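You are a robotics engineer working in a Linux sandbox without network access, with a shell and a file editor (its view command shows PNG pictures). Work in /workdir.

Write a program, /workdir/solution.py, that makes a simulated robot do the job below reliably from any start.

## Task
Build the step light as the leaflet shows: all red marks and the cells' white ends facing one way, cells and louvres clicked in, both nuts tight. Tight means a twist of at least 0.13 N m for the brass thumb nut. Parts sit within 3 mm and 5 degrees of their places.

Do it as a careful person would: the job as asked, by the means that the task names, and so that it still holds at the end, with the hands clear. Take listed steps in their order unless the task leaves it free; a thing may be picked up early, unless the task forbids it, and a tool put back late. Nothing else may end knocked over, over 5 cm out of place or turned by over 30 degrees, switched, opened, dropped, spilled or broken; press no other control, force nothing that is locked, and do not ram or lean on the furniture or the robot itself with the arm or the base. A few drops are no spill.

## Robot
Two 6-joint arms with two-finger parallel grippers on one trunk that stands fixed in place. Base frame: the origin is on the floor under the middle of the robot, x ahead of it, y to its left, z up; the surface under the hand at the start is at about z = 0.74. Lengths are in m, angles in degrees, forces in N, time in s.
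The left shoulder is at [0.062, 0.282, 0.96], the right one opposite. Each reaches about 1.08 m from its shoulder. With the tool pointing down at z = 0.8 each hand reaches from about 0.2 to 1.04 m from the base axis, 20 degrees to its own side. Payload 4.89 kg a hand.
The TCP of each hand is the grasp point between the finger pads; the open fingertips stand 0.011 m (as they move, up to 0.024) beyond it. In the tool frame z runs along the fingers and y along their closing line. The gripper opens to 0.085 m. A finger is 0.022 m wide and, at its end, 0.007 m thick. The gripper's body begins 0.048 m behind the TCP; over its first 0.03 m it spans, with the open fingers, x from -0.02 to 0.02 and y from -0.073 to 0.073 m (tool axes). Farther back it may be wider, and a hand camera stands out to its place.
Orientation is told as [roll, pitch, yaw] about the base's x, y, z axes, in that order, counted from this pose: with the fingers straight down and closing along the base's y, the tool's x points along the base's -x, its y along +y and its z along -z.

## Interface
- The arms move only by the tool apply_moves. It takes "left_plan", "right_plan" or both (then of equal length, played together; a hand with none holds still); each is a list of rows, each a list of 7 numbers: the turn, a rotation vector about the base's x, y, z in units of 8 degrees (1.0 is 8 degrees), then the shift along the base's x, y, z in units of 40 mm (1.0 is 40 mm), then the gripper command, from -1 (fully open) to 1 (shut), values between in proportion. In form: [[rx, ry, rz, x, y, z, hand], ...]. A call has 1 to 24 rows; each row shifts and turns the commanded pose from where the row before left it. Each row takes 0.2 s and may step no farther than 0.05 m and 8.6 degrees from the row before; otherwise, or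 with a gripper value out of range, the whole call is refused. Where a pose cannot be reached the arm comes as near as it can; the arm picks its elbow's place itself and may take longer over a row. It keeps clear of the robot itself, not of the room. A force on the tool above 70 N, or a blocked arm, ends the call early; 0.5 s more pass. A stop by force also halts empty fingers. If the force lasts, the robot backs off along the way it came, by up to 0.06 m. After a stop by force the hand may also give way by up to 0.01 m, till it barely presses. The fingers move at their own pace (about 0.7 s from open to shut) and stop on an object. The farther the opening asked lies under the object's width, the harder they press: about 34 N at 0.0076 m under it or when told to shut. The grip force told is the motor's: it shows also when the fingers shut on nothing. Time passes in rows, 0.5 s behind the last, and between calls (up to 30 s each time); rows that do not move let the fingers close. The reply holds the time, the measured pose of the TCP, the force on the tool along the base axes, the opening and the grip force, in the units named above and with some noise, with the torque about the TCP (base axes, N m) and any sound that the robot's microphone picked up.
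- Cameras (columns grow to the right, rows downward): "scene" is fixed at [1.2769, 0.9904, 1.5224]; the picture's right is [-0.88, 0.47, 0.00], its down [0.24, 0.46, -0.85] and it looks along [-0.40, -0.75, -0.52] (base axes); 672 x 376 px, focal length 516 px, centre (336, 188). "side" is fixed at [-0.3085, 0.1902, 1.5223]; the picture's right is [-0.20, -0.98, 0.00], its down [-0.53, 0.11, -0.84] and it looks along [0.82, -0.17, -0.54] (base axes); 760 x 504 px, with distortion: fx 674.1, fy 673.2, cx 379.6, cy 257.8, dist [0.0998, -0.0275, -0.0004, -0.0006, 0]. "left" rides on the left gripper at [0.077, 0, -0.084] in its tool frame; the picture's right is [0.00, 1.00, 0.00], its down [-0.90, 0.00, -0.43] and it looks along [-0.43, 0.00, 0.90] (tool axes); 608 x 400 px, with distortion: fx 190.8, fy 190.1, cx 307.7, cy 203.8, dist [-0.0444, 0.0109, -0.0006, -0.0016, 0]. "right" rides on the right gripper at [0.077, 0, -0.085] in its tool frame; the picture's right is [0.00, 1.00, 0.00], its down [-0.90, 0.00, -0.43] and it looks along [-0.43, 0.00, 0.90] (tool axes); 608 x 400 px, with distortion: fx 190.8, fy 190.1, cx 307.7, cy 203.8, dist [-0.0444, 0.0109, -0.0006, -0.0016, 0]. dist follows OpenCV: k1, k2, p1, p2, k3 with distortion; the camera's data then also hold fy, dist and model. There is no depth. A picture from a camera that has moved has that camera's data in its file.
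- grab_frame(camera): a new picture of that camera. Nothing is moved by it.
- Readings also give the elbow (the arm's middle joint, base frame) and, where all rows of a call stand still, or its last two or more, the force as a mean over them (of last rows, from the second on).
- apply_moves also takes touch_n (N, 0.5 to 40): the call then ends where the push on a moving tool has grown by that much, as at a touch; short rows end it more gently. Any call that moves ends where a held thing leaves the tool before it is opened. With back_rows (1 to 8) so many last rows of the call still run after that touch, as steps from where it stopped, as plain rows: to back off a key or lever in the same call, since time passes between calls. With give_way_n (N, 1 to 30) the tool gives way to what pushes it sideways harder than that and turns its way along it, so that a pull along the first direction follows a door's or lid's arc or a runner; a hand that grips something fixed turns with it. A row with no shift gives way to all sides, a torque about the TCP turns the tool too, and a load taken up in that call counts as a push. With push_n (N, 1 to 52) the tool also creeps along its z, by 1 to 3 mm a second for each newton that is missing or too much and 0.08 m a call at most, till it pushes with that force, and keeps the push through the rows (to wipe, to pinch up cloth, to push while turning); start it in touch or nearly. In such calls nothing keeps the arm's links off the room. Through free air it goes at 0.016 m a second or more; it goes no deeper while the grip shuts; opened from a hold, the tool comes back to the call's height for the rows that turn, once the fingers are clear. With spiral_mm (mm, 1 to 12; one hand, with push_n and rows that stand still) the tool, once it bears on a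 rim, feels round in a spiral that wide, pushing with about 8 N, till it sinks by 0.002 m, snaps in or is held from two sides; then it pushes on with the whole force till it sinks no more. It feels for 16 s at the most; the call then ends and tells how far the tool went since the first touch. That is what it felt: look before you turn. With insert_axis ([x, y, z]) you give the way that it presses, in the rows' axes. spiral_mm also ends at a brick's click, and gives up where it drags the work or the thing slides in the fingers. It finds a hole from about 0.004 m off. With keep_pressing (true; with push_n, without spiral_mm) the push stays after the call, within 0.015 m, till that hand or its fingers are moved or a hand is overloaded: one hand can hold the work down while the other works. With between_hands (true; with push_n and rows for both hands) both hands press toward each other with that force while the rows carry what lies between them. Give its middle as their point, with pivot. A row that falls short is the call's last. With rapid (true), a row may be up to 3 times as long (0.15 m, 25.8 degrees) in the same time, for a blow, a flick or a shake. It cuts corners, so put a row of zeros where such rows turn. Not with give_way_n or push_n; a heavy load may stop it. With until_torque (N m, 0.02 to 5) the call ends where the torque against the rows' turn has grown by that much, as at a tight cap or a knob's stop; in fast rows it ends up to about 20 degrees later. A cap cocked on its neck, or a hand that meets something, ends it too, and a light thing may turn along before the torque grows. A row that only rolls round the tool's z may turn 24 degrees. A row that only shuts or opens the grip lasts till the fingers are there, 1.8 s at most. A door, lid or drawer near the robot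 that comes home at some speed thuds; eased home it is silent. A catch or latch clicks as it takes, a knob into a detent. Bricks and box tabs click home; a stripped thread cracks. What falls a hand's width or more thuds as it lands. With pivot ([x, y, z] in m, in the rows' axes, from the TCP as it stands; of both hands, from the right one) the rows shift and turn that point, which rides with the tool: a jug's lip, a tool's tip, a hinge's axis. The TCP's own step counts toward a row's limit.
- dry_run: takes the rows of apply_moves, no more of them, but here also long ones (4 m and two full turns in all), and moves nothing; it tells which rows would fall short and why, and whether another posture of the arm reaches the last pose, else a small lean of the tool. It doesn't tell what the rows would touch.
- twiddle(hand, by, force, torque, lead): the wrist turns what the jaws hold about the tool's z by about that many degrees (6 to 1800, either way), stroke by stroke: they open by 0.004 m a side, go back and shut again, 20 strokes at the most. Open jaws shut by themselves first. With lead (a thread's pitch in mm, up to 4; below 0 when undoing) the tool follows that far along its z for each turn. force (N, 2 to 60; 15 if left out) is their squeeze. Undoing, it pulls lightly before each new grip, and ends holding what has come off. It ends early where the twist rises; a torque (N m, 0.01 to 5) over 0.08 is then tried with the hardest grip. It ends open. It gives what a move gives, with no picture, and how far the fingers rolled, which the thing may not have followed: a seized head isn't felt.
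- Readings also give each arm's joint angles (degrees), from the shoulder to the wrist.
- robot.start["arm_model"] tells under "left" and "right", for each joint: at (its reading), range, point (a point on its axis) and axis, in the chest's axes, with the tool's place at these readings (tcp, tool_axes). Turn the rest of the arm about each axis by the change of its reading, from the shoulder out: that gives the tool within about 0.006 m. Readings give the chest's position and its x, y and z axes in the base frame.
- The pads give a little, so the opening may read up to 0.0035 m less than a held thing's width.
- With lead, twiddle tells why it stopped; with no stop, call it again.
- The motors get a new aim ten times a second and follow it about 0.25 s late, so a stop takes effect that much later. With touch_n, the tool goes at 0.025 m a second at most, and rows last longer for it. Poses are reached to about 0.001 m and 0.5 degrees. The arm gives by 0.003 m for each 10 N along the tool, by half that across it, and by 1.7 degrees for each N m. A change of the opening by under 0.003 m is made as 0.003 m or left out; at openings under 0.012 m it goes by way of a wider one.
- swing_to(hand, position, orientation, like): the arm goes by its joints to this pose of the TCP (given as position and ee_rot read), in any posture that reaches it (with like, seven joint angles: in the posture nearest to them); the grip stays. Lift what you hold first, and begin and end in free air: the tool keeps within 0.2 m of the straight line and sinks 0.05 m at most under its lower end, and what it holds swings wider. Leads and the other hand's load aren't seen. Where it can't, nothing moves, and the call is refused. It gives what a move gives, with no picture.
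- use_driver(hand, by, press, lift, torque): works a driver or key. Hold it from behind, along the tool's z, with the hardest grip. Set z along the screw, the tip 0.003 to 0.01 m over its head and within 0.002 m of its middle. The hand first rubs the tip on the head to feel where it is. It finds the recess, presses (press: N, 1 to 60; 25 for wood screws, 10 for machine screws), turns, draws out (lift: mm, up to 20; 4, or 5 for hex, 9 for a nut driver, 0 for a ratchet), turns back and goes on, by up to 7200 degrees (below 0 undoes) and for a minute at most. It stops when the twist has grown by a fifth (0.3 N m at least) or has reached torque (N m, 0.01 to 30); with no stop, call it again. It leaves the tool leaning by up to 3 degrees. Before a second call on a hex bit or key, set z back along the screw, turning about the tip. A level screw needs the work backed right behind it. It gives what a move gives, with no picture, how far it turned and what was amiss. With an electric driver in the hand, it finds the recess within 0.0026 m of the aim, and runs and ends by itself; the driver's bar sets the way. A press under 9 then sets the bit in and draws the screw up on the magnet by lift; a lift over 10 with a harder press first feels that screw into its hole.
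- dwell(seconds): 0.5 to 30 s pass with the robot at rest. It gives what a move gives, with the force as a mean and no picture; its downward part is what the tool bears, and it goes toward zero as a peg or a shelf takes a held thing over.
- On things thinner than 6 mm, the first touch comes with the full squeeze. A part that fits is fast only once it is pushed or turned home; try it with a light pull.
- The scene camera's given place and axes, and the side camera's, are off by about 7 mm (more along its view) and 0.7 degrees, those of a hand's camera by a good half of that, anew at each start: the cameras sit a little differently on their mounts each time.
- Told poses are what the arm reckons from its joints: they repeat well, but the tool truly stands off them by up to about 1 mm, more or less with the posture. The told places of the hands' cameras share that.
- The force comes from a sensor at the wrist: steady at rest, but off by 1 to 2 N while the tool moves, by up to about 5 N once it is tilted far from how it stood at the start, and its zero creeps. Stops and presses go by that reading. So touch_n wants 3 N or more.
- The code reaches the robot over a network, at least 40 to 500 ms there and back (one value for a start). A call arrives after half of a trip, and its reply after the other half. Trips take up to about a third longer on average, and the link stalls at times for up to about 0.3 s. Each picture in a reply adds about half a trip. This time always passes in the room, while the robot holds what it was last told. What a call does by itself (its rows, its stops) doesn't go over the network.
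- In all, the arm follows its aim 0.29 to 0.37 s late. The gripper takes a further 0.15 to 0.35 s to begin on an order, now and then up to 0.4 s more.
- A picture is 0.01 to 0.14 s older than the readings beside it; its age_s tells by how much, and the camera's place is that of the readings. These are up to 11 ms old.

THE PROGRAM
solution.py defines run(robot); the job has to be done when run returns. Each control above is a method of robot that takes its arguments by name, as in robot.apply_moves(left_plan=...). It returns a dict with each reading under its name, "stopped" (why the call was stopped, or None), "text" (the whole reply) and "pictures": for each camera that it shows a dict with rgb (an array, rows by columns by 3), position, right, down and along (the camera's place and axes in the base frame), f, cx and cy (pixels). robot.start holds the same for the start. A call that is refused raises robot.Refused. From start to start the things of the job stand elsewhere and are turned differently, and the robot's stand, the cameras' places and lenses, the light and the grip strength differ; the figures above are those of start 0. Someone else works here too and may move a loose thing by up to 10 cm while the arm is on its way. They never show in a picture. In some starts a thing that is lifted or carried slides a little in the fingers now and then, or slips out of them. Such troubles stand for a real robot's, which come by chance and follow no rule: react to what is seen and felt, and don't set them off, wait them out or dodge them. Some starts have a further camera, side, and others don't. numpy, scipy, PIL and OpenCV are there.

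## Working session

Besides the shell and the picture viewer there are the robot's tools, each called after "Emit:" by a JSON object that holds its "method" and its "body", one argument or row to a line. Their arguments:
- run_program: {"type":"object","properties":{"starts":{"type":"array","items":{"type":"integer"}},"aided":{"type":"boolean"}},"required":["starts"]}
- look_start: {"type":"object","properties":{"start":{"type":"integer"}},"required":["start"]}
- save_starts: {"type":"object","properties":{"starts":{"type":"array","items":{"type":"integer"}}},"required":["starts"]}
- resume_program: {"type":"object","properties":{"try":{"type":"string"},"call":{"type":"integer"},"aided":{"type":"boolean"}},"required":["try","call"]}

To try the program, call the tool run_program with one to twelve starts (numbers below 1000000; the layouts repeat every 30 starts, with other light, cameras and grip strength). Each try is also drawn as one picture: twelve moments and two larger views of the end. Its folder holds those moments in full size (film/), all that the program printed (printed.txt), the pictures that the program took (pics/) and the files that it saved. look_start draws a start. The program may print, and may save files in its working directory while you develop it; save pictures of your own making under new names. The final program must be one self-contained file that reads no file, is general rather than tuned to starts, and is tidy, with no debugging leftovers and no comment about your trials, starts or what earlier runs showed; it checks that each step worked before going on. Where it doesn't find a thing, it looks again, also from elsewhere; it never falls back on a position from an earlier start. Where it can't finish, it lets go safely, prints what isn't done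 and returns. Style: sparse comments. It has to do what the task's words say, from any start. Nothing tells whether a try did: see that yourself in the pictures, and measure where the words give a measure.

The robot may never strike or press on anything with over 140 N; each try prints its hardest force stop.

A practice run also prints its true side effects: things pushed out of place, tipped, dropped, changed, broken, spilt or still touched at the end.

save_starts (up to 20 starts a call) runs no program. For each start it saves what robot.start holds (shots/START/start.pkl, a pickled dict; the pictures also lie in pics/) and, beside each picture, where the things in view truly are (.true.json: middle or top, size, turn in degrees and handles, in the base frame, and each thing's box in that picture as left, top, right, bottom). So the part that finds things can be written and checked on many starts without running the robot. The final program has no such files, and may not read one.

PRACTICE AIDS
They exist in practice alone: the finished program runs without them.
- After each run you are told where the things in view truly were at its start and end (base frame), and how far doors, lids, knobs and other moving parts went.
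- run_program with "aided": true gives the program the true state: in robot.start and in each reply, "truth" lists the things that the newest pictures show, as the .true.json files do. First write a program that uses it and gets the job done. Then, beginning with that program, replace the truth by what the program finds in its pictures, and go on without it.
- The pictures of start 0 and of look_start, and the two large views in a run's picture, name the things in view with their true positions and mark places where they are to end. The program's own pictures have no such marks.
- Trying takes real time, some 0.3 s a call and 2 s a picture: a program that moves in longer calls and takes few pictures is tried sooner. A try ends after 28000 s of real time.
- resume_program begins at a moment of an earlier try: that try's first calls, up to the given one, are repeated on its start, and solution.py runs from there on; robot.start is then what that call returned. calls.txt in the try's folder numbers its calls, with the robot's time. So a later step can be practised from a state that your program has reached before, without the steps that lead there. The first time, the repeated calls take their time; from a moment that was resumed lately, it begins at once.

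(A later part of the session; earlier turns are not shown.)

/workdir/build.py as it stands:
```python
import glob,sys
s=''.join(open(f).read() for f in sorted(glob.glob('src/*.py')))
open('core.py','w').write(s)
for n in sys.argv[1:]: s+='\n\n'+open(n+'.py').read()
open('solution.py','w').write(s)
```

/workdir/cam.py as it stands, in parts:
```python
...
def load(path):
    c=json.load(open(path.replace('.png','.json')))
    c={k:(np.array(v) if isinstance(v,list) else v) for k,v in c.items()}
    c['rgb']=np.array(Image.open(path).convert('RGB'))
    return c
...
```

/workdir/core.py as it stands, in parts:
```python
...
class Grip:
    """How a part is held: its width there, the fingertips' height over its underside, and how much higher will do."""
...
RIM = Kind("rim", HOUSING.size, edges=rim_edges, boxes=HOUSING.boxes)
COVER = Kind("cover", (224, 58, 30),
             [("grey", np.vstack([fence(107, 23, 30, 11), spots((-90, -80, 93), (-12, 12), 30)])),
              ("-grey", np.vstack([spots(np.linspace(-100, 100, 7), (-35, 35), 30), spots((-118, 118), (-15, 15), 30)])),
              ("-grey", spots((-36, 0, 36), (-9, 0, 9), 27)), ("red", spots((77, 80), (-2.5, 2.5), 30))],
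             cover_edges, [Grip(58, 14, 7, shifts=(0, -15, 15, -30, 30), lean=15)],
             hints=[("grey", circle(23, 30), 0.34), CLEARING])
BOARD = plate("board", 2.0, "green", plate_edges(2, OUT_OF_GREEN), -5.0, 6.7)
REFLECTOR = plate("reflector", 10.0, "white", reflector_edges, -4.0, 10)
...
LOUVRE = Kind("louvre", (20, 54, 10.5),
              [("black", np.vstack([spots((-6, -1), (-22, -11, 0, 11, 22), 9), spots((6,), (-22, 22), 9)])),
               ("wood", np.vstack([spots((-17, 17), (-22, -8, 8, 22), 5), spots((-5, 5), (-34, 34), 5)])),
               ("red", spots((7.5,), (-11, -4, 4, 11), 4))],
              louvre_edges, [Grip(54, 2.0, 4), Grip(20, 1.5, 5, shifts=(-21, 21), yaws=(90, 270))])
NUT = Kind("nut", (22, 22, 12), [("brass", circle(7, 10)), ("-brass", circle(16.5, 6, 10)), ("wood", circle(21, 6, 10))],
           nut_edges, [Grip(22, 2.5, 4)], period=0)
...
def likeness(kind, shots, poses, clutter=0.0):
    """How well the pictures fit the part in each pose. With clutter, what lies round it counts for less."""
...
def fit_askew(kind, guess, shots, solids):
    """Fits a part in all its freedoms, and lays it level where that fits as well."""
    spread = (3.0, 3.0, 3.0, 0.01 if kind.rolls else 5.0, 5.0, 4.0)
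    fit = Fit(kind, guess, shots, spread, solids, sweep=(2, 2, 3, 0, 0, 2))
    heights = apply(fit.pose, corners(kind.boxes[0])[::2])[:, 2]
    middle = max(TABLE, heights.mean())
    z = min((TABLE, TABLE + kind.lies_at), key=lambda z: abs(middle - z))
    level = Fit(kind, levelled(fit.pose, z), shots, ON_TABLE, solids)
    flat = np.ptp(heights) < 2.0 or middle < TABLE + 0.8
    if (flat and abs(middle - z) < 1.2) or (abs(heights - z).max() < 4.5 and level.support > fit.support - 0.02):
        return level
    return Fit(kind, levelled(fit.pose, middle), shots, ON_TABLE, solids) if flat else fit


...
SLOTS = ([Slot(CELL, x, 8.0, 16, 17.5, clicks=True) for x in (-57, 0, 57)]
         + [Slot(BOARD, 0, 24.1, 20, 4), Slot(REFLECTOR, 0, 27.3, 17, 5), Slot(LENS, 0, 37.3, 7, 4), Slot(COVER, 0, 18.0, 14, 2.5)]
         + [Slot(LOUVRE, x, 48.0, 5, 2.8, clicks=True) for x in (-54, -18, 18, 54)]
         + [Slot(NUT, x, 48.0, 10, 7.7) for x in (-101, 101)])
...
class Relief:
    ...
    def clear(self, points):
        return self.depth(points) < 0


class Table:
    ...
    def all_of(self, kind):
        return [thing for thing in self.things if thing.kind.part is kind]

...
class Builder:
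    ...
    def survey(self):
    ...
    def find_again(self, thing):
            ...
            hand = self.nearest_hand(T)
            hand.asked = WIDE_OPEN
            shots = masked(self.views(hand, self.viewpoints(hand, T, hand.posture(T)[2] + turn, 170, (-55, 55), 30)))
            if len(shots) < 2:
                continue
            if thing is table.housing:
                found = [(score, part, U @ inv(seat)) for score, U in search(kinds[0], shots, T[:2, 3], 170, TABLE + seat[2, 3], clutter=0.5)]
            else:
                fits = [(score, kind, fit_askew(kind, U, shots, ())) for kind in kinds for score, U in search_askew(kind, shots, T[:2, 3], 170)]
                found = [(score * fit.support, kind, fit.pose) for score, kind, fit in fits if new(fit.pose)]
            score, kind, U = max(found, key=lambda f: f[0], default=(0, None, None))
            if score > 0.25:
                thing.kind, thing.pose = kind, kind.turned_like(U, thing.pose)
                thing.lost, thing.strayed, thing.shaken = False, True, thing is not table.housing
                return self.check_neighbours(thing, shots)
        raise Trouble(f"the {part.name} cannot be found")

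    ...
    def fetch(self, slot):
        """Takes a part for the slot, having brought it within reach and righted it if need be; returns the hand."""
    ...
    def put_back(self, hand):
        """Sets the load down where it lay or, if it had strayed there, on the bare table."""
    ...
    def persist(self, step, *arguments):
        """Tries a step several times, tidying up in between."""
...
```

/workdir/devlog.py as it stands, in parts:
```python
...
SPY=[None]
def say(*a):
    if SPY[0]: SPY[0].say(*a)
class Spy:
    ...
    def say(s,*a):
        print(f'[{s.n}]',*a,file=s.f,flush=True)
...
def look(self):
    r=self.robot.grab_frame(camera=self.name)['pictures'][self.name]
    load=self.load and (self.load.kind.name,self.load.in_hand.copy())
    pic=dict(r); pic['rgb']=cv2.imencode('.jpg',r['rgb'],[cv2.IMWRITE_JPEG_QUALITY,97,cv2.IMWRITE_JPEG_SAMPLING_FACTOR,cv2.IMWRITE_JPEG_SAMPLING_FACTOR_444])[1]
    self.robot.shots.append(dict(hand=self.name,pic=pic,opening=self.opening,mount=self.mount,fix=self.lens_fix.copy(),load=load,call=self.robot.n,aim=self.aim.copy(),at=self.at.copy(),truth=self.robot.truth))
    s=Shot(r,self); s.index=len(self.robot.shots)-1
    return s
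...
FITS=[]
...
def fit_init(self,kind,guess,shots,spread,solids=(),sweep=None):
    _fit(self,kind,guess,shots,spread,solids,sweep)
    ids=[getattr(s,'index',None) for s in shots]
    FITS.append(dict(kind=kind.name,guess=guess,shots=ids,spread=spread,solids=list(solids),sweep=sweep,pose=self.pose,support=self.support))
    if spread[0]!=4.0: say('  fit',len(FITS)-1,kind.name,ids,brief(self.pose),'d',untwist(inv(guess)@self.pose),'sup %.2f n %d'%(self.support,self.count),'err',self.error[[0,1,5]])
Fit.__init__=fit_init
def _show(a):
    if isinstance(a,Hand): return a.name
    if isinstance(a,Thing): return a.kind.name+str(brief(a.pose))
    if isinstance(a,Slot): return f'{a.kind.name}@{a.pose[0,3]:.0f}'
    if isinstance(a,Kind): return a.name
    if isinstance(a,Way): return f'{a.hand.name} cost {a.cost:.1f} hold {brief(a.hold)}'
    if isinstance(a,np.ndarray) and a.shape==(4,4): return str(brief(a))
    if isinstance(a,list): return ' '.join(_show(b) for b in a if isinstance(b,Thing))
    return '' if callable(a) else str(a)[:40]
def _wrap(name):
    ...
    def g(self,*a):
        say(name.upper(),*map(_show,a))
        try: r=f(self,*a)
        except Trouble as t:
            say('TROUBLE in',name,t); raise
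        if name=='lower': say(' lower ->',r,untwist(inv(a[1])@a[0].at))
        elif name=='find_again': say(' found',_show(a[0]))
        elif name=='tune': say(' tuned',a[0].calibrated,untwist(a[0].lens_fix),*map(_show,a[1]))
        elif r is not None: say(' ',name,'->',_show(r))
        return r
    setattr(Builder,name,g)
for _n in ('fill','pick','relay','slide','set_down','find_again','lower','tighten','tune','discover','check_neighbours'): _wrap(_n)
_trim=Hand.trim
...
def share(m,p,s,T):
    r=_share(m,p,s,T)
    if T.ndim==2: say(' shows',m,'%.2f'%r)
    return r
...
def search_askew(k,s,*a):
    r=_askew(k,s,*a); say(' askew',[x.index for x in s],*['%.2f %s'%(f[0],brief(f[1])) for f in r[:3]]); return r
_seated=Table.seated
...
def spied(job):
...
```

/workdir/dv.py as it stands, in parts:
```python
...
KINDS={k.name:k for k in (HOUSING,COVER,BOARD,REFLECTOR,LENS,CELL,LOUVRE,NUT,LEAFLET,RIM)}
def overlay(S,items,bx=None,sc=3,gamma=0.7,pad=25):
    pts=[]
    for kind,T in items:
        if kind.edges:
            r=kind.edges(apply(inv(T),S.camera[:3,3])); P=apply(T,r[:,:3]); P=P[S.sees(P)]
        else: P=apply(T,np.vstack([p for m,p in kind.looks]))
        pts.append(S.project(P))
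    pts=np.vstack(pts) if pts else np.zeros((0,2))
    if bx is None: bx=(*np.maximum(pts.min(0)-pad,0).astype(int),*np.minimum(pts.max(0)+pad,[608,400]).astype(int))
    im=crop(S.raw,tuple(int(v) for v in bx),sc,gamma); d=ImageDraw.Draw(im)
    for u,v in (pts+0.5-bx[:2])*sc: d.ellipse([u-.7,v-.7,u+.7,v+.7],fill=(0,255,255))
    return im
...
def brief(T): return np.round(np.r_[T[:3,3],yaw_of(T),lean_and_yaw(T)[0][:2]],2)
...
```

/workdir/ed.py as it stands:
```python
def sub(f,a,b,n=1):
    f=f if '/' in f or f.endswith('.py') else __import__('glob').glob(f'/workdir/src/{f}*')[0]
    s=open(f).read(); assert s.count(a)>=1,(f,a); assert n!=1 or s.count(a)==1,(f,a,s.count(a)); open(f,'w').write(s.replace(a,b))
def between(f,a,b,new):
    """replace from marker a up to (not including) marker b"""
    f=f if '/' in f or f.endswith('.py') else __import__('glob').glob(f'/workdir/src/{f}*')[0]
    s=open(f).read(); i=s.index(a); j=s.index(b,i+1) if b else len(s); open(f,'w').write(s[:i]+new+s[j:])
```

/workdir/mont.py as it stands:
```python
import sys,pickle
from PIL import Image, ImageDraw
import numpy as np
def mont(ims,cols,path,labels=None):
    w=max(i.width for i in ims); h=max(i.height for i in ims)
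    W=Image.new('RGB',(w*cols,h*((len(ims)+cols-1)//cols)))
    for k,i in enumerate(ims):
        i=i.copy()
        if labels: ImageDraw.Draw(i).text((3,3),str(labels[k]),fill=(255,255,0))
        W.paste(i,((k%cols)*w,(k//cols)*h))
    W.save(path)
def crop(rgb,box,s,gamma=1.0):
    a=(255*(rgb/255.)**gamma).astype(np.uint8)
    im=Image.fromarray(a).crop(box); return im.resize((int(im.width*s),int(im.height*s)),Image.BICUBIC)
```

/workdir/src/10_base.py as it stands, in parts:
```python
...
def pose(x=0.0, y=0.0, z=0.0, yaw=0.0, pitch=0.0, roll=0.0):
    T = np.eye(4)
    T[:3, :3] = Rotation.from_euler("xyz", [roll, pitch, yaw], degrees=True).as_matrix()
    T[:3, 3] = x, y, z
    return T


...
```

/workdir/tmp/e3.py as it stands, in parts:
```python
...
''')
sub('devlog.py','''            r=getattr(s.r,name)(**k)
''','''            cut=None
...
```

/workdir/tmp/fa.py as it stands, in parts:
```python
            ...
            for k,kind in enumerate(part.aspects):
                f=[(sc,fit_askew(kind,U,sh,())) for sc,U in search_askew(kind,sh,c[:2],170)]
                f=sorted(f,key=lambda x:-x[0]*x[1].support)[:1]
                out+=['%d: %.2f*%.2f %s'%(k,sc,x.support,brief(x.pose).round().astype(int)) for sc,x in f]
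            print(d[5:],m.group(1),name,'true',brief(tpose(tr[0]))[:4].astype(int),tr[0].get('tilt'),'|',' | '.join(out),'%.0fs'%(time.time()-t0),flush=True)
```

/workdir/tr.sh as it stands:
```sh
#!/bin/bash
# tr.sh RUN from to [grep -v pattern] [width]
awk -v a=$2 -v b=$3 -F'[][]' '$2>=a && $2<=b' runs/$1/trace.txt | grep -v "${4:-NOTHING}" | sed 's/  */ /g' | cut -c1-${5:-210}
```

```bash
cd /workdir && sed -i 's/f=\[(sc,fit_askew(kind,U,sh,())) for sc,U in search_askew(kind,sh,c\[:2\],170)\]/f=[fit_askew(kind,U,sh,()) for sc,U in search_askew(kind,sh,c[:2],170)]; f=[(likeness(kind,sh,x.pose,0.5),x) for x in f]/' tmp/fa.py && sed -i "s/out+=\['%d: %.2f\*%.2f %s'%(k,sc,x.support,brief(x.pose).round().astype(int)) for sc,x in f\]/out+=['%d: %.2f*%.2f'%(k,sc,x.support)+(' %s'%brief(x.pose).round().astype(int) if k==0 else '') for sc,x in f]/" tmp/fa.py && (python3 tmp/fa.py '01[78]' louvre,cover,nut > tmp/o1.txt 2>&1 &  python3 tmp/fa.py '01[78]' cell,board,reflector,lens > tmp/o2.txt 2>&1; wait); sed 's/  */ /g;s/_start/_/' tmp/o1.txt tmp/o2.txt | grep -v "018_75 [12].. cover"
```

```text
017_66 88 louvre true [ 738 4 740 -103] 0 | 0: 1.00*0.98 [ 739 4 740 -103 0 0] | 1: 0.75*0.97 | 2: 0.89*0.63 3s
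018_75 91 cover true [610 170 740 59] 180 | 0: 0.42*0.22 [ 593 217 772 -124 30 -4] | 1: 1.00*0.65 3s
018_77 67 cover true [801 -58 740 -59] 0 | 0: 1.00*0.79 [801 -58 740 -58 0 0] | 1: 0.76*0.52 4s
018_77 72 cover true [764 42 740 -72] 0 | 0: 0.99*0.80 [765 42 740 -72 0 0] | 1: 0.90*0.45 3s
018_77 89 louvre true [565 1 740 -77] 15 | 0: 1.00*0.76 [567 0 746 -76 -9 -13] | 1: 0.81*0.73 | 2: 0.93*0.66 3s
018_77 113 louvre true [730 144 740 -47] 180 | 0: 0.15*0.35 [653 189 760 -88 4 -5] | 1: 1.00*0.98 | 2: 0.81*0.77 3s
018_78 88 louvre true [745 2 740 -92] 0 | 0: 1.00*0.99 [744 1 740 -92 0 0] | 1: 0.75*0.99 | 2: 0.83*0.72 3s
018_78 92 louvre true [ 480 -205 740 114] 0 | 0: 1.00*1.00 [ 480 -205 740 114 0 0] | 1: 0.75*1.00 | 2: 0.78*0.64 5s
018_78 108 louvre true [591 192 740 30] 0 | 0: 1.00*0.93 [590 192 740 30 0 0] | 1: 0.75*1.00 | 2: 0.84*0.58 4s
018_79 63 cover true [826 -15 740 92] 15 | 0: 0.98*0.80 [822 -12 764 92 9 12] | 1: 0.88*0.39 3s
018_79 93 nut true [640 137 740 120] 0 | 0: 1.00*1.00 [640 138 740 0 0 0] | 1: 1.00*0.44 1s
018_79 103 nut true [ 738 -170 740 -126] 0 | 0: 1.00*0.98 [ 737 -170 740 3 0 0] | 1: 1.00*0.57 1s
018_80 72 cover true [712 29 758 -45] 0 | 0: 0.99*0.85 [712 29 758 -45 0 0] | 1: 0.43*0.47 3s
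018_80 82 louvre true [ 612 -201 740 -109] 0 | 0: 1.00*0.98 [ 612 -201 740 -109 0 0] | 1: 0.75*0.97 | 2: 0.81*0.65 3s
018_80 97 louvre true [769 77 740 -35] 180 | 0: 0.10*0.55 [661 82 740 132 0 0] | 1: 0.99*0.99 | 2: 0.96*0.55 3s
018_82 109 louvre true [718 -95 740 -44] 7 | 0: 1.00*0.97 [718 -95 743 -43 -6 4] | 1: 0.75*0.96 | 2: 0.77*0.61 2s
018_82 124 nut true [739 59 740 -87] 0 | 0: 1.00*0.97 [740 59 740 -4 0 0] | 1: 1.00*0.80 2s
018_83 73 cover true [ 739 41 758 -139] 0 | 0: 0.94*0.89 [ 739 41 757 -138 0 0] | 1: 0.54*0.26 2s
018_83 78 louvre true [708 96 740 41] 90 | 0: 0.17*0.18 [679 -20 789 96 -6 0] | 1: 0.48*0.50 | 2: 0.75*0.89 2s
017_64 35 board true [ 864 272 750 -152] 0 | 0: 0.95*0.81 [864 272 750 28 0 0] 2s
017_64 40 board true [ 865 272 750 -152] 0 | 0: 0.94*0.80 [865 272 750 28 0 0] 2s
017_64 55 board true [ 867 270 750 -152] 0 | 0: 0.94*0.84 [867 270 751 29 3 1] 2s
017_64 60 board true [ 867 269 750 -151] 0 | 0: 0.94*0.81 [867 269 751 29 4 2] 2s
017_64 65 board true [ 866 271 750 -148] 0 | 0: 0.94*0.85 [866 271 750 32 0 0] 2s
017_64 70 board true [ 860 278 750 -147] 0 | 0: 0.92*0.86 [860 278 751 33 4 2] 2s
017_65 57 lens true [ 938 215 745 -150] 3 | 0: 0.95*1.00 [938 215 752 29 2 5] 1s
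017_65 76 lens true [ 850 301 740 -135] 0 | 0: 0.93*1.00 [850 301 740 44 0 0] 1s
017_67 48 reflector true [ 742 169 758 -131] 46 | 0: 0.75*0.88 [740 174 770 50 20 20] 2s
017_68 70 lens true [675 38 740 175] 0 | 0: 0.89*0.98 [675 39 740 175 0 0] 1s
017_68 89 lens true [ 666 49 740 -175] 0 | 0: 0.99*0.94 [666 50 743 5 9 1] 2s
017_70 35 board true [ 845 153 740 -128] 0 | 0: 0.98*0.90 [845 153 740 51 0 0] 1s
017_70 42 board true [ 758 254 764 -148] 0 | 0: 0.96*0.64 [758 254 766 32 0 0] 2s
018_73 49 lens true [ 733 183 740 -168] 180 | 0: 0.95*0.99 [733 183 741 12 5 1] 2s
018_74 20 cell true [719 56 739 -83] 10 | 0: 1.00*0.88 [719 56 740 -83 0 0] 1s
018_74 47 reflector true [ 962 285 750 -126] 0 | 0: 1.00*1.00 [961 286 750 55 0 0] 2s
018_75 25 cell true [729 -82 737 -67] 54 | 0: 1.00*0.81 [730 -82 740 -67 0 0] 1s
018_75 42 board true [ 875 135 740 -124] 18 | 0: 0.93*0.95 [875 134 746 57 -8 -13] 1s
018_75 47 board true [ 876 135 740 -125] 18 | 0: 0.99*0.93 [877 134 747 56 -10 -14] 1s
018_75 52 board true [ 878 133 740 -125] 20 | 0: 1.00*0.95 [879 133 748 55 -11 -16] 1s
018_75 66 reflector true [ 901 160 740 -112] 20 | 0: 1.00*1.00 [903 159 746 68 -7 -18] 2s
018_75 71 reflector true [ 902 159 740 -111] 20 | 0: 1.00*1.00 [904 158 746 69 -6 -17] 2s
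018_76 41 board true [650 99 740 129] 4 | 0: 0.98*0.91 [650 99 747 129 -5 0] 2s
018_76 51 reflector true [ 930 268 750 -115] 0 | 0: 1.00*1.00 [930 267 750 65 0 0] 1s
018_76 59 lens true [1013 251 750 -106] 0 | 0: 0.97*1.00 [1013 252 750 73 0 0] 1s
018_77 31 cell true [584 125 738 -86] 15 | 0: 1.00*0.87 [584 124 740 -86 0 0] 1s
018_77 41 board true [730 132 740 94] 0 | 0: 0.87*0.95 [730 132 740 94 0 0] 1s
018_77 51 reflector true [808 205 740 148] 8 | 0: 0.99*1.00 [809 204 753 148 -5 -5] 1s
018_78 30 cell true [ 698 86 748 -126] 10 | 0: 0.59*0.62 [ 698 86 748 -125 2 -2] 1s
018_78 44 board true [ 678 101 745 -125] 136 | 0: 0.62*0.52 [681 98 767 54 4 7] 1s
018_78 49 board true [ 671 106 745 -125] 136 | 0: 0.66*0.53 [674 104 765 54 6 9] 1s
018_78 56 board true [ 650 121 740 -125] 180 | 0: 0.91*0.97 [649 120 740 55 0 0] 1s
018_78 73 lens true [ 802 82 740 -127] 0 | 0: 0.91*1.00 [801 81 740 53 0 0] 1s
018_79 25 cell true [712 -10 747 52] 9 | 0: 0.59*0.58 [ 702 -21 750 -130 0 0] 1s
018_79 35 cell true [ 765 -215 738 -36] 26 | 0: 1.00*0.89 [ 765 -215 740 -36 0 0] 0s
018_80 21 cell true [748 69 739 -47] 166 | 0: 0.81*0.74 [749 68 742 -47 0 0] 1s
018_80 43 board true [781 109 740 151] 6 | 0: 0.89*0.94 [781 108 750 151 -4 -5] 1s
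018_80 60 lens true [805 125 740 161] 0 | 0: 0.84*0.98 [805 124 742 161 -4 2] 1s
018_82 19 cell true [ 602 -89 743 -130] 55 | 0: 1.00*0.82 [ 601 -89 746 -129 0 0] 0s
018_82 36 cell true [ 605 -87 743 -131] 36 | 0: 1.00*0.86 [ 605 -87 746 -130 0 0] 0s
018_82 45 cell true [604 -29 737 4] 34 | 0: 1.00*0.88 [604 -28 740 4 0 0] 1s
018_82 56 cell true [ 621 3 740 -131] 2 | 0: 1.00*0.89 [ 621 2 740 -131 0 0] 1s
018_82 71 reflector true [ 991 232 750 -147] 0 | 0: 1.00*1.00 [991 232 750 34 0 0] 1s
018_83 47 board true [ 907 323 750 -141] 0 | 0: 0.82*0.98 [907 323 750 39 0 0] 1s
```

```bash
cd /workdir && cat > tmp/e2.py <<'E'
from ed import *
sub('50','(abs(heights - z).max() < 4.5 and level.support > fit.support - 0.02)','(abs(heights - z).max() < 7 and level.support > fit.support - 0.06)')
sub('80','''                fits = [(score, kind, fit_askew(kind, U, shots, ())) for kind in kinds for score, U in search_askew(kind, shots, T[:2, 3], 170)]
                found = [(score * fit.support, kind, fit.pose) for score, kind, fit in fits if new(fit.pose)]
''','''                fits = [(kind, fit_askew(kind, U, shots, ())) for kind in kinds for _, U in search_askew(kind, shots, T[:2, 3], 170)]
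                found = [(likeness(kind, shots, fit.pose, 0.5) * fit.support, kind, fit.pose) for kind, fit in fits if new(fit.pose)]
''')
sub('devlog.py',"for _n in ('fill','pick',","for _n in ('fill','tip','turn_over','put_back','pick',")
sub('devlog.py',"if isinstance(a,Thing): return a.kind.name+str(brief(a.pose))","if isinstance(a,Thing): return a.kind.name+tag(a.kind)+str(brief(a.pose))")
sub('devlog.py',"def _show(a):","def tag(k): return '' if k is k.part else '*%d'%(k.part.aspects.index(k) if k in k.part.aspects else 9)\n_print=print\ndef print(*a,**k):\n    if 'file' in k or 'trying again' not in str(a[0]): _print(*a,**k)\n    else: say('PRINT',*a)\ndef _show(a):")
sub('devlog.py',"FITS.append(dict(kind=kind.name,","FITS.append(dict(kind=kind.name+tag(kind),")
sub('devlog.py',"if spread[0]!=4.0: say('  fit',len(FITS)-1,kind.name,","if spread[0]!=4.0 and not QUIET: say('  fit',len(FITS)-1,kind.name+tag(kind),")
sub('devlog.py',"FITS=[]","FITS=[]; QUIET=[]")
sub('devlog.py',"        try: r=f(self,*a)\n","        if name=='find_again': QUIET.append(1)\n        try: r=f(self,*a)\n")
sub('devlog.py',"            say('TROUBLE in',name,t); raise\n","            say('TROUBLE in',name,t); raise\n        finally: QUIET.clear()\n")
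sub('devlog.py',"say(' askew',[x.index for x in s],*['%.2f %s'%(f[0],brief(f[1])) for f in r[:3]])","say(' askew',[x.index for x in s],*['%.2f %s'%(f[0],brief(f[1])) for f in r[:1]])")
sub('dv.py',"def overlay(","KINDS.update({k.name+'*%d'%i:a for k in list(KINDS.values()) for i,a in enumerate(k.aspects) if i}); KINDS.update({k.name+'*9':k.back for k in (BOARD,REFLECTOR)})\ndef overlay(")
sub('devlog.py',"load=self.load and (self.load.kind.name,","load=self.load and (self.load.kind.name+tag(self.load.kind),")
E
PYTHONPATH=. python3 tmp/e2.py; cat > xflip.py <<'E'
def fake(part):
    if part is LOUVRE: return LOUVRE.aspects[1]
    k=copy.copy(part)
    if part is NUT:
        k.period=180; k.grips=[Grip(22,1.5,4,(0,-4,4),50)]; k.tipped=pose(z=11.5,pitch=85)@pose(z=-6)
    return k
def right(b,slot):
    hand=b.fetch(slot); say('RIGHTED',slot.kind.name); b.put_back(hand)
def build(self):
    self.survey(); self.persist(self.make_workable)
    k=int(abs(SPY[0].start['pictures']['scene']['position'][0])*1e7)
    for part in TESTS[k%len(TESTS)]:
        things=self.table.all_of(part); slot=next(s for s in SLOTS if s.kind is part)
        for t in things[1:]: t.kind=copy.copy(part); t.kind.part=RIM
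        things[0].kind=fake(part)
        try: self.persist(right,self,slot); print('righted',part.name)
        except Trouble: print('NOT righted',part.name)
        for t in things[1:]: t.kind=part
TESTS=[[LOUVRE,BOARD,NUT,COVER,REFLECTOR]]
Builder.build=build
run=spied(run)
E
python3 build.py devlog xflip && python3 -c "import solution"
```

```text
(no output)
```

Emit:
{"method": "run_program", "body": {
  "starts": [3,10],
  "aided": true
}}

```text
start 3: the program ran to its end; ended at 1027 s after 403 calls; force stops 0; side effects: none; picture: runs/019_start3/film.png
truly, at the start (base frame, m): step light housing middle [0.686, 0.151, 0.769], turned -43.0 degrees; green lamp board middle [0.906, 0.312, 0.751], turned -130.0 degrees; white reflector middle [0.962, 0.266, 0.755], turned -130.0 degrees; blue lens middle [1.017, 0.22, 0.753], turned -130.0 degrees; step light cover middle [0.807, -0.005, 0.757], turned -123.0 degrees; green cell middle [0.594, 0.053, 0.753], turned -111.0 degrees; green cell middle [0.633, 0.038, 0.753], turned -111.0 degrees; green cell middle [0.672, 0.023, 0.753], turned -111.0 degrees; brass thumb nut middle [0.512, 0.089, 0.746], turned 84.0 degrees; brass thumb nut middle [0.584, -0.122, 0.746], turned -89.0 degrees; black louvre middle [0.853, 0.158, 0.745], turned -134.0 degrees; black louvre middle [0.554, -0.224, 0.745], turned 177.0 degrees; black louvre middle [0.913, -0.055, 0.745], turned 8.0 degrees; black louvre middle [0.715, -0.268, 0.745], turned -53.0 degrees; cell rest middle [0.632, 0.038, 0.746], turned -111.0 degrees; step light leaflet middle [0.999, -0.207, 0.873], turned -137.0 degrees
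truly, at the end (base frame, m): 
the louvre cannot be brought within reach
NOT righted louvre
righted board
righted nut
righted cover
righted reflector
Not done: cell, cell, cell, board, reflector, lens, cover, louvre, louvre, louvre, louvre, nut, nut

start 10: the program ran to its end; ended at 1239 s after 493 calls; force stops 0; side effects: none; picture: runs/019_start10/film.png
truly, at the start (base frame, m): step light housing middle [0.761, 0.251, 0.769], turned -147.0 degrees; green lamp board middle [0.916, 0.109, 0.751], turned -101.0 degrees; white reflector middle [0.986, 0.095, 0.755], turned -101.0 degrees; blue lens middle [1.057, 0.081, 0.753], turned -101.0 degrees; step light cover middle [0.709, 0.051, 0.757], turned 139.0 degrees; green cell middle [0.66, -0.035, 0.753], turned -159.0 degrees; green cell middle [0.675, -0.074, 0.753], turned -159.0 degrees; green cell middle [0.69, -0.114, 0.753], turned -159.0 degrees; brass thumb nut middle [0.435, -0.159, 0.746], turned 164.0 degrees; brass thumb nut middle [0.839, -0.147, 0.746], turned -166.0 degrees; black louvre middle [0.834, -0.064, 0.745], turned 44.0 degrees; black louvre middle [0.575, -0.274, 0.745], turned 64.0 degrees; black louvre middle [0.639, -0.235, 0.745], turned 144.0 degrees; black louvre middle [0.463, 0.052, 0.745], turned -2.0 degrees; cell rest middle [0.675, -0.073, 0.746], turned -159.0 degrees; step light leaflet middle [0.934, -0.279, 0.873], turned -135.0 degrees
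truly, at the end (base frame, m): step light housing middle [0.761, 0.251, 0.769], turned -147.0 degrees; green lamp board middle [0.55, -0.025, 0.741], turned -85.0 degrees; white reflector middle [0.827, 0.074, 0.745], turned 109.0 degrees; blue lens middle [1.057, 0.081, 0.753], turned -101.0 degrees; step light cover middle [0.6, 0.248, 0.757], turned 63.0 degrees; green cell middle [0.66, -0.035, 0.753], turned -159.0 degrees; green cell middle [0.675, -0.074, 0.753], turned -159.0 degrees; green cell middle [0.69, -0.114, 0.753], turned -159.0 degrees; brass thumb nut middle [0.435, -0.159, 0.746], turned 164.0 degrees; brass thumb nut middle [0.799, -0.149, 0.746], turned 15.0 degrees; black louvre middle [0.776, -0.174, 0.75], turned -138.0 degrees; black louvre middle [0.575, -0.274, 0.745], turned 64.0 degrees; black louvre middle [0.639, -0.235, 0.745], turned 144.0 degrees; black louvre middle [0.463, 0.052, 0.745], turned -2.0 degrees
the louvre cannot be brought within reach
NOT righted louvre
righted board
the nut lies otherwise than expected
NOT righted nut
righted cover
righted reflector
Not done: cell, cell, cell, board, reflector, lens, cover, louvre, louvre, louvre, louvre, nut, nut
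```

```bash
cd /workdir; for s in 3 10; do ./tr.sh 019_start$s 43 600 "frame\|apply\|fit \|askew\|discover\|DISCOVER\|CHECK_N\|TROUBLE\|FIND_AG" 120 | head -48; echo; done
```

```text
[48] SET_DOWN right [ 750. -175. 740. -7.43 0. 0. ]
[54] relay -> True
[54] PICK louvre*1[ 750.41 -174.99 740. -7.38 0. 0. ] right cost 52.1 hold [ -8.26 0. 23.54 0. 0. -45. ]
[61] TIP right
[61] SET_DOWN right [ 745.93 -174.42 749.85 -7.29 10.15 79.35]
[71] shows black 1.00
[71] shows wood 1.00
[71] shows red 1.00
[71] shows black 1.00
[71] shows wood 1.00
[71] shows red 1.00
[71] shows black 1.00
[71] shows wood 1.00
[71] shows red 1.00
[71] shows black 1.00
[71] shows wood 1.00
[71] shows red 1.00
[71] shows black 1.00
[71] shows wood 1.00
[71] shows red 1.00
[71] shows black 1.00
[71] shows wood 1.00
[71] shows red 1.00
[71] shows black 0.73
[71] shows wood 0.00
[71] shows red 0.17
[71] shows black 0.80
[71] shows wood 0.06
[71] shows red 0.00
[71] shows black 1.00
[71] shows wood 1.00
[71] shows -red 0.50
[71] shows black 1.00
[71] shows wood 1.00
[71] shows -red 0.50
[71] shows black 1.00
[71] shows wood 1.00
[71] shows -red 0.50
[71] shows black 1.00
[71] shows wood 1.00
[71] shows -red 0.50
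[71] shows black 1.00
[71] shows wood 1.00
[71] shows -red 0.50
[71] shows black 1.00
[71] shows wood 1.00
[71] shows -red 0.50
[71] shows black 0.57

[49] SET_DOWN right [ 775. -175. 740. 43.08 0. 0. ]
[55] relay -> True
[55] PICK louvre*1[ 775.68 -175.41 740. 43.3 0. 0. ] right cost 54.0 hold [ -9.54 0. 22.89 180. -0. -50. ]
[63] TIP right
[63] SET_DOWN right [ 771.84 -179.33 749.85 43.32 -54.89 58.2 ]
[73] shows black 1.00
[73] shows wood 1.00
[73] shows red 0.82
[73] shows black 1.00
[73] shows wood 1.00
[73] shows red 0.82
[73] shows black 1.00
[73] shows wood 1.00
[73] shows red 0.82
[73] shows black 0.83
[73] shows wood 0.83
[73] shows red 0.82
[73] shows black 0.96
[73] shows wood 0.00
[73] shows red 0.00
[73] shows black 0.86
[73] shows wood 0.03
[73] shows red 0.25
[73] shows black 0.61
[73] shows wood 0.19
[73] shows red 0.12
[73] shows black 0.82
[73] shows wood 0.00
[73] shows red 0.17
[73] shows black 0.98
[73] shows wood 1.00
[73] shows -red 0.75
[73] shows black 0.98
[73] shows wood 1.00
[73] shows -red 0.75
[73] shows black 0.98
[73] shows wood 1.00
[73] shows -red 0.75
[73] shows black 0.89
[73] shows wood 0.89
[73] shows -red 0.93
[73] shows black 0.84
[73] shows wood 0.83
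[73] shows -red 0.75
[73] shows black 0.73
[73] shows wood 0.92
[73] shows -red 0.77
[73] shows black 0.49
```

```bash
cd /workdir && sed -i "s/    if T.ndim==2: say/    if T.ndim==2 and not QUIET: say/" devlog.py; for s in 3 10; do ./tr.sh 019_start$s 60 600 "frame\|apply\|fit \|askew\|discover\|DISCOVER\|CHECK_N\|TROUBLE\|FIND_AG\|shows\|SET_DOWN\|PUT_BACK" 110 | awk '{k=$2$3$4; if (c[k]++<2) print}' | head -60; echo; done
```

```text
[61] TIP right
[71] found louvre[ 715.15 -268.81 740. -52.57 0. -0. ]
[71] RELAY louvre[ 715.15 -268.81 740. -52.57 0. -0. ] 
[71] relay -> False
[71] SLIDE louvre[ 715.15 -268.81 740. -52.57 0. -0. ] 
[71] slide -> False
[71] SLIDE louvre[ 715.15 -268.81 740. -52.57 0. -0. ] 
[71] slide -> False
[71] PRINT the louvre cannot be brought within reach; trying again
[75] found louvre[ 715.12 -268.49 740. -52.54 -0. -0. ]
[75] RELAY louvre[ 715.12 -268.49 740. -52.54 -0. -0. ] 
[75] relay -> False
[75] SLIDE louvre[ 715.12 -268.49 740. -52.54 -0. -0. ] 
[75] SLIDE louvre[ 715.12 -268.49 740. -52.54 -0. -0. ] 
[75] PRINT the louvre cannot be brought within reach; trying again
[79] found louvre[ 715.39 -268.55 740. -52.42 -0. -0. ]
[79] RELAY louvre[ 715.39 -268.55 740. -52.42 -0. -0. ] 
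[79] SLIDE louvre[ 715.39 -268.55 740. -52.42 -0. -0. ] 
[79] SLIDE louvre[ 715.39 -268.55 740. -52.42 -0. -0. ] 
[83] found louvre[ 715.03 -268.63 740. -52.57 -0. -0. ]
[83] RELAY louvre[ 715.03 -268.63 740. -52.57 -0. -0. ] 
[83] SLIDE louvre[ 715.03 -268.63 740. -52.57 -0. -0. ] 
[83] SLIDE louvre[ 715.03 -268.63 740. -52.57 -0. -0. ] 
[87] found louvre[ 715.09 -268.33 740. -52.55 -0. -0. ]
[87] RELAY louvre[ 715.09 -268.33 740. -52.55 -0. -0. ] 
[87] SLIDE louvre[ 715.09 -268.33 740. -52.55 -0. -0. ] 
[87] SLIDE louvre[ 715.09 -268.33 740. -52.55 -0. -0. ] 
[91] found louvre[ 715.18 -268.43 740. -52.54 -0. -0. ]
[91] RELAY louvre[ 715.18 -268.43 740. -52.54 -0. -0. ] 
[91] SLIDE louvre[ 715.18 -268.43 740. -52.54 -0. -0. ] 
[91] SLIDE louvre[ 715.18 -268.43 740. -52.54 -0. -0. ] 
[95] found louvre[ 715.25 -268.74 740. -52.54 -0. -0. ]
[95] RELAY louvre[ 715.25 -268.74 740. -52.54 -0. -0. ] 
[95] SLIDE louvre[ 715.25 -268.74 740. -52.54 -0. -0. ] 
[95] SLIDE louvre[ 715.25 -268.74 740. -52.54 -0. -0. ] 
[99] found louvre[ 715.17 -268.62 740. -52.57 -0. 0. ]
[99] RELAY louvre[ 715.17 -268.62 740. -52.57 -0. 0. ] 
[99] SLIDE louvre[ 715.17 -268.62 740. -52.57 -0. 0. ] 
[99] SLIDE louvre[ 715.17 -268.62 740. -52.57 -0. 0. ] 
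[103] found louvre[ 715.36 -268.47 740. -52.61 -0. -0. ]
[103] RELAY louvre[ 715.36 -268.47 740. -52.61 -0. -0. ] 
[103] SLIDE louvre[ 715.36 -268.47 740. -52.61 -0. -0. ] 
[103] SLIDE louvre[ 715.36 -268.47 740. -52.61 -0. -0. ] 
[107] found louvre[ 715.2 -268.45 740. -52.61 -0. -0. ]
[107] RELAY louvre[ 715.2 -268.45 740. -52.61 -0. -0. ] 
[107] SLIDE louvre[ 715.2 -268.45 740. -52.61 -0. -0. ] 
[107] SLIDE louvre[ 715.2 -268.45 740. -52.61 -0. -0. ] 
[111] found louvre[ 715.21 -268.51 740. -52.67 -0. -0. ]
[111] RELAY louvre[ 715.21 -268.51 740. -52.67 -0. -0. ] 
[111] SLIDE louvre[ 715.21 -268.51 740. -52.67 -0. -0. ] 
[111] SLIDE louvre[ 715.21 -268.51 740. -52.67 -0. -0. ] 
[115] found louvre[ 715.12 -268.45 740. -52.59 -0. -0. ]
[115] RELAY louvre[ 715.12 -268.45 740. -52.59 -0. -0. ] 
[123] found louvre[ 715.14 -268.56 740. -52.48 -0. -0. ]
[123] RELAY louvre[ 715.14 -268.56 740. -52.48 -0. -0. ] 
[123] SLIDE louvre[ 715.14 -268.56 740. -52.48 -0. -0. ] 
[123] SLIDE louvre[ 715.14 -268.56 740. -52.48 -0. -0. ] 
[123] PICK board*9[902.98 310.78 750. 50.33 0. 0. ] left cost 5.2 hold [ 0. 0. 17.83 0. 0. 0. ]
[131] TURN_OVER left
[152] found board[751.02 301.76 740. -99.77 -0. 0. ]

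[63] TIP right
[73] found louvre[ 639.29 -234.96 740. 143.72 0. -0. ]
[73] RELAY louvre[ 639.29 -234.96 740. 143.72 0. -0. ] 
[73] relay -> False
[73] SLIDE louvre[ 639.29 -234.96 740. 143.72 0. -0. ] 
[73] slide -> False
[73] SLIDE louvre[ 639.29 -234.96 740. 143.72 0. -0. ] 
[73] slide -> False
[73] PRINT the louvre cannot be brought within reach; trying again
[77] found louvre[ 639.3 -234.52 740. 143.77 -0. -0. ]
[77] RELAY louvre[ 639.3 -234.52 740. 143.77 -0. -0. ] 
[77] relay -> False
[77] SLIDE louvre[ 639.3 -234.52 740. 143.77 -0. -0. ] 
[77] SLIDE louvre[ 639.3 -234.52 740. 143.77 -0. -0. ] 
[77] PRINT the louvre cannot be brought within reach; trying again
[81] found louvre[ 639.39 -234.7 740. 143.8 -0. -0. ]
[81] RELAY louvre[ 639.39 -234.7 740. 143.8 -0. -0. ] 
[81] SLIDE louvre[ 639.39 -234.7 740. 143.8 -0. -0. ] 
[81] SLIDE louvre[ 639.39 -234.7 740. 143.8 -0. -0. ] 
[85] found louvre[ 639.47 -234.7 740. 143.84 -0. -0. ]
[85] RELAY louvre[ 639.47 -234.7 740. 143.84 -0. -0. ] 
[85] SLIDE louvre[ 639.47 -234.7 740. 143.84 -0. -0. ] 
[85] SLIDE louvre[ 639.47 -234.7 740. 143.84 -0. -0. ] 
[89] found louvre[ 639.37 -234.68 740. 143.77 -0. -0. ]
[89] RELAY louvre[ 639.37 -234.68 740. 143.77 -0. -0. ] 
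[89] SLIDE louvre[ 639.37 -234.68 740. 143.77 -0. -0. ] 
[89] SLIDE louvre[ 639.37 -234.68 740. 143.77 -0. -0. ] 
[93] found louvre[ 639.41 -234.61 740. 143.94 -0. 0. ]
[93] RELAY louvre[ 639.41 -234.61 740. 143.94 -0. 0. ] 
[93] SLIDE louvre[ 639.41 -234.61 740. 143.94 -0. 0. ] 
[93] SLIDE louvre[ 639.41 -234.61 740. 143.94 -0. 0. ] 
[97] found louvre[ 639.44 -234.69 740. 143.8 0. -0. ]
[97] RELAY louvre[ 639.44 -234.69 740. 143.8 0. -0. ] 
[97] SLIDE louvre[ 639.44 -234.69 740. 143.8 0. -0. ] 
[97] SLIDE louvre[ 639.44 -234.69 740. 143.8 0. -0. ] 
[101] found louvre[ 639.63 -234.61 740. 143.76 -0. -0. ]
[101] RELAY louvre[ 639.63 -234.61 740. 143.76 -0. -0. ] 
[101] SLIDE louvre[ 639.63 -234.61 740. 143.76 -0. -0. ] 
[101] SLIDE louvre[ 639.63 -234.61 740. 143.76 -0. -0. ] 
[105] found louvre[ 639.38 -234.66 740. 143.72 -0. -0. ]
[105] RELAY louvre[ 639.38 -234.66 740. 143.72 -0. -0. ] 
[105] SLIDE louvre[ 639.38 -234.66 740. 143.72 -0. -0. ] 
[105] SLIDE louvre[ 639.38 -234.66 740. 143.72 -0. -0. ] 
[109] found louvre[ 639.42 -234.53 740. 143.87 -0. -0. ]
[109] RELAY louvre[ 639.42 -234.53 740. 143.87 -0. -0. ] 
[109] SLIDE louvre[ 639.42 -234.53 740. 143.87 -0. -0. ] 
[109] SLIDE louvre[ 639.42 -234.53 740. 143.87 -0. -0. ] 
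[113] found louvre[ 639.28 -234.52 740. 144.02 0. -0. ]
[113] RELAY louvre[ 639.28 -234.52 740. 144.02 0. -0. ] 
[113] SLIDE louvre[ 639.28 -234.52 740. 144.02 0. -0. ] 
[113] SLIDE louvre[ 639.28 -234.52 740. 144.02 0. -0. ] 
[117] found louvre[ 639.31 -234.78 740. 143.65 -0. -0. ]
[117] RELAY louvre[ 639.31 -234.78 740. 143.65 -0. -0. ] 
[117] SLIDE louvre[ 639.31 -234.78 740. 143.65 -0. -0. ] 
[117] SLIDE louvre[ 639.31 -234.78 740. 143.65 -0. -0. ] 
[121] found louvre[ 639.48 -234.55 740. 143.75 -0. -0. ]
[121] RELAY louvre[ 639.48 -234.55 740. 143.75 -0. -0. ] 
[121] SLIDE louvre[ 639.48 -234.55 740. 143.75 -0. -0. ] 
[121] SLIDE louvre[ 639.48 -234.55 740. 143.75 -0. -0. ] 
[125] found louvre[ 639.47 -234.72 740. 143.96 -0. -0. ]
```

```bash
cd /workdir && for s in 3 10; do ./tr.sh 019_start$s 126 600 "frame\|apply\|fit \|askew\|discover\|DISCOVER\|CHECK_N\|TROUBLE\|FIND_AG\|shows\|SET_DOWN\|PUT_BACK\|louvre\|-> " 100 | sed 's/\.[0-9]* / /g;s/\.[0-9]*\]/]/g;s/ hold.*//;s/; trying again//' | tr '\n' ' ' | cut -c1-3300; echo; echo; done; ./tr.sh 019_start3 131 148 "frame\|fit" 200
```

```text
[131] TURN_OVER left [152] found board[751 301 740 -99 -0 0 ] [152] PICK board[751 301 740 -99 -0 0 ] left cost 12 [156] PRINT the board lies otherwise than expected [156] PICK board*9[750 302 740 80 -0 -0 ] left cost 12 [164] TURN_OVER left [184] found board[726 299 740 170 -0 -0 ] [184] PICK board[726 299 740 170 -0 -0 ] left cost 10 [194] RIGHTED board [195] PRINT the board has slipped out of the fingers [201] found board[729 307 740 -9 -0 -0 ] [201] PICK board[729 307 740 -9 -0 -0 ] left cost 10 [211] RIGHTED board [212] PRINT the board has slipped out of the fingers [218] found board[731 316 740 -9 -0 -0 ] [218] PICK board[731 316 740 -9 -0 -0 ] left cost 10 [228] RIGHTED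 board [234] PICK nut*9[ 584 -123 740 0 0 0 ] right cost 25 [242] TIP right [252] found nut*1[ 584 -124 740 1 -0 0 ] [252] PICK nut*1[ 584 -124 740 1 -0 0 ] right cost 1 [261] TIP right [271] found nut[ 587 -123 740 -9 -0 -0 ] [271] PICK nut[ 587 -123 740 -9 -0 -0 ] right cost 0 [280] RIGHTED nut [286] PICK cover*9[ 806 -5 740 -122 0 0 ] right cost 0 [293] TURN_OVER right [313] found cover*1[ 649 -223 740 -123 0 -0 ] [313] PICK cover*1[ 649 -223 740 -123 0 -0 ] right cost 1 [322] TURN_OVER right [342] found cover[ 650 -224 740 -123 0 -0 ] [342] PICK cover[ 650 -224 740 -123 0 -0 ] right cost 1 [351] RIGHTED cover [357] PICK reflector*9[964 266 750 50 0 0 ] left cost 12 [365] TURN_OVER left [384] found reflector[ 926 -23 740 -130 -0 -0 ] [384] PICK reflector[ 926 -23 740 -130 -0 -0 ] right cost 25 [395] RIGHTED reflector 


[133] TURN_OVER left [151] found board[575 -26 740 93 0 0 ] [151] PICK board[575 -26 740 93 0 0 ] left cost 15 [156] PRINT the board lies otherwise than expected [156] PICK board*9[573 -26 740 93 0 0 ] left cost 11 [164] TURN_OVER left [165] PRINT the board has slipped out of the fingers [172] found board[564 -26 740 94 0 0 ] [172] PICK board[564 -26 740 94 0 0 ] left cost 15 [177] PRINT the board lies otherwise than expected [177] PICK board*9[563 -26 740 94 0 0 ] left cost 11 [185] TURN_OVER left [203] found board[550 -23 740 94 0 0 ] [203] PICK board[550 -23 740 94 0 0 ] left cost 15 [214] RIGHTED board [220] RELAY nut*9[ 840 -147 740 0 0 0 ]  [220] PICK nut*9[ 840 -147 740 0 0 0 ] right cost 4 [234] PICK nut*9[ 799 -150 740 75 0 0 ] right cost 52 [237] PRINT the nut lies otherwise than expected [237] RELAY nut*9[ 799 -150 740 -0 -0 -0 ]  [237] PICK nut*9[ 799 -150 740 -0 -0 -0 ] right cost 0 [250] PICK nut*9[ 800 -149 740 75 0 0 ] right cost 52 [253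] PRINT the nut lies otherwise than expected [253] RELAY nut*9[ 800 -150 740 0 -0 -0 ]  [253] PICK nut*9[ 800 -150 740 0 -0 -0 ] right cost 0 [266] PICK nut*9[ 800 -149 740 75 0 0 ] right cost 52 [269] PRINT the nut lies otherwise than expected [269] RELAY nut*9[ 800 -149 740 -0 -0 0 ]  [269] PICK nut*9[ 800 -149 740 -0 -0 0 ] right cost 0 [271] PRINT the nut lies otherwise than expected [271] RELAY nut*9[ 800 -148 740 23 -0 -0 ]  [271] PICK nut*9[ 800 -148 740 23 -0 -0 ] right cost 0 [273] PRINT the nut lies otherwise than expected [273] RELAY nut*9[ 800 -148 740 -0 0 -0 ]  [273] PICK nut*9[ 800 -148 740 -0 0 -0 ] right cost 0 [286] PICK nut*9[ 800 -150 740 74 0 0 ] right cost 52 [289] PRINT the nut lies otherwise than expected [289] RELAY nut*9[ 799 -150 740 -0 -0 -0 ]  [289] PICK nut*9[ 799 -150 740 -0 -0 -0 ] right cost 0 [302] PICK nut*9[ 799 -150 740 75 0 0 ] right cost 52 [305] PRINT the nut lies otherwise than expected [305] RELAY nut*9[ 799 -150 740 -0 -0 -0 ]  [305] PICK nut*9[ 799 -150 740 -0 -0 -0 ] right cost 0 [318] PICK nut*9[ 799 -149 740 74 0 0 ] right cost 52 [321] PRINT the nut lies otherwise than expected [321] RELAY nut*9[ 800 -150 740 0 -0 0 ]  [321] PICK nut*9[ 800 -150 740 0 -0 0 ] right cost 0 [334] PICK nut*9[ 799 -149 740 75 0 0 ] right cost 52 [337] PRINT the nut lies otherwise than expected [337] RELAY nut*9[ 799 -150 740 0 -0 0 ]  [337] PICK nut*9[ 799 -150 740 0 -0 0 ] right cost 0 [350] PICK nut*9[ 800 -149 740 75 0 0 ] right cost 52 [353] PRINT the nut lies otherwise than expected [353] RELAY nut*9[ 800 -149 740 -0 -0 -0 ]  [353] PICK nut*9[ 800 -149 740 -0 -0 -0 ] right cost 0 [366] PICK nut*9[ 800 -149 740 75 0 0 ] right cost 52 [369] PRINT the nut lies otherwise than expected [369] RELAY nut*9[ 800 -149 740 -0 -0 0 ]  [369] PICK nut*9[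 800 -149 740 -0 -0 0 ] right cost 0 [382] PICK nut*9[ 799 -150 740 75 0 0 ] right cost 52 [385] PRINT the nut lies otherwise than expected [385] RELAY nut*9[ 799 -150 740 -0 -0 -0 ]  [385] PICK nut*9[ 799 -150 740 -0 -0 -0 ] right cost 0 [398] PICK nut*9[ 799 -147 740 74 0 0 ] right cost 52 [401] PRINT the nut lies otherwise than expected [401] RELAY nut*9[ 799 -148 740 0 -0 -0 ]  [401] PICK nut*9[ 799 -148 740 0 -0 -0 ] right cost 0 [414] PICK nut*9[ 799 -149 740 75 0 0 ] right cost 52 [417] PICK cover*9[709 51 740 139 0 0 ]


[131] apply l 2 t=331.0 [906.5 312.6 767.9] [0.1, -0.3, 50.3] F [-0.06, 0.0, 0.66] M [0.0, -0.06, 0.02] w 36.1 30.7 
[131] TURN_OVER left
[132] apply l 24 t=336.9 [621.3 22.4 950.6] [0.2, -60.5, -79.8] F [2.7, 0.0, -2.6] M [-0.27, 0.11, -0.28] w 36.1 30.1 
[133] apply l 4 t=338.8 [599.7 -0. 959.5] [0.5, -65.4, -90.1] F [2.66, 0.27, -2.67] M [-0.31, 0.14, -0.3] w 36.1 30.1 
[134] apply r 18 t=343.4 [599.8 -73.3 932.3] [-0.4, -65.2, 90.2] F [-0.83, 0.85, -3.09] M [0.32, -0.03, -0.04] w 56.4 0.0 
[135] apply r 16 {'touch_n': 6} t=347.7 [599.1 -10.4 902.1] [-0.5, -65.1, 90.3] F [-1.3, 0.4, -2.9] M [0.32, -0.04, -0.09] w 56.4 0.0 
[136] apply r 2 t=350.4 [599.2 -9.8 902.3] [-0.4, -65.1, 90.2] F [-1.4, 0.33, -2.62] M [0.32, -0.01, -0.18] w 36.1 30.5 
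[137] apply l 2 t=352.2 [599.8 -0.1 959.3] [0.7, -65.3, -90.2] F [2.63, 0.72, -2.04] M [-0.26, 0.15, -0.29] w 55.7 0.0 
[138] apply l 8 t=354.9 [599.1 63.5 987.9] [0.7, -65.4, -90.3] F [2.62, 0.63, -2.32] M [-0.3, 0.11, -0.29] w 55.7 0.1 
[138] PUT_BACK right
[138] SET_DOWN right [750. 300. 740. -99.61 0. 0. ]
[139] apply l 18 t=359.8 [ 340.1 469.3 1100.4] [-0.3, 0.1, 0.1] F [-0.21, 0.35, 0.05] M [0.01, 0.02, 0.01] w 55.7 0.0 
[140] apply r 24 t=365.7 [660.5 182.1 873. ] [0.1, 5.9, -26.9] F [-0.3, 0.4, -0.3] M [-0.05, -0.03, -0.01] w 36.1 30.0 
[141] apply r 14 t=369.6 [758.6 346.3 836.3] [-0.1, 50.1, -99.6] F [-0.77, 0.36, -2.32] M [0.23, -0.13, -0.04] w 36.1 30.0 
[142] apply r 16 {'touch_n': 5} t=373.8 [758.7 347.7 765.6] [-0.1, 50.1, -99.5] F [-1.0, 0.2, -2.5] M [0.22, -0.13, -0.03] w 36.1 30.3 
[143] apply r 7 {'touch_n': 5} t=375.9 [759. 347.7 762.7] [-0.1, 50.1, -99.6] F [-0.6, 0.1, -1.9] M [0.25, -0.09, -0.01] w 36.1 29.9 stopped in row 6 (right hand): 
[144] apply r 2 t=377.4 [759. 347.7 762.7] [-0.1, 50.1, -99.5] F [-0.35, 0.32, -2.24] M [0.24, -0.08, -0.01] w 36.1 30.4 
[145] apply r 2 t=379.2 [758.9 347.7 762.7] [-0.1, 50.1, -100.0] F [-0.63, 0.35, -2.3] M [0.22, -0.07, 0.01] w 46.0 0.1 
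[146] apply r 7 t=381.7 [758.9 348.3 834.2] [-0.1, 50.1, -100.0] F [-0.72, 0.48, -2.86] M [0.24, -0.1, -0.03] w 46.0 0.1 
[146] FIND_AGAIN board[751.16 300.57 740. -99.42 0. 0. ]
[147] apply r 24 t=387.6 [ 393.9 -363.7 1063.5] [0.4, 6.4, -12.6] F [0.6, 0.8, 0.4] M [-0.13, 0.1, -0.01] w 46.0 0.1 
[148] apply r 6 t=389.9 [ 340.2 -470.5 1098.3] [0.0, 0.1, 0.1] F [0.04, 0.13, -0.12] M [-0.05, 0.02, -0.02] w 46.0 0.1 
```

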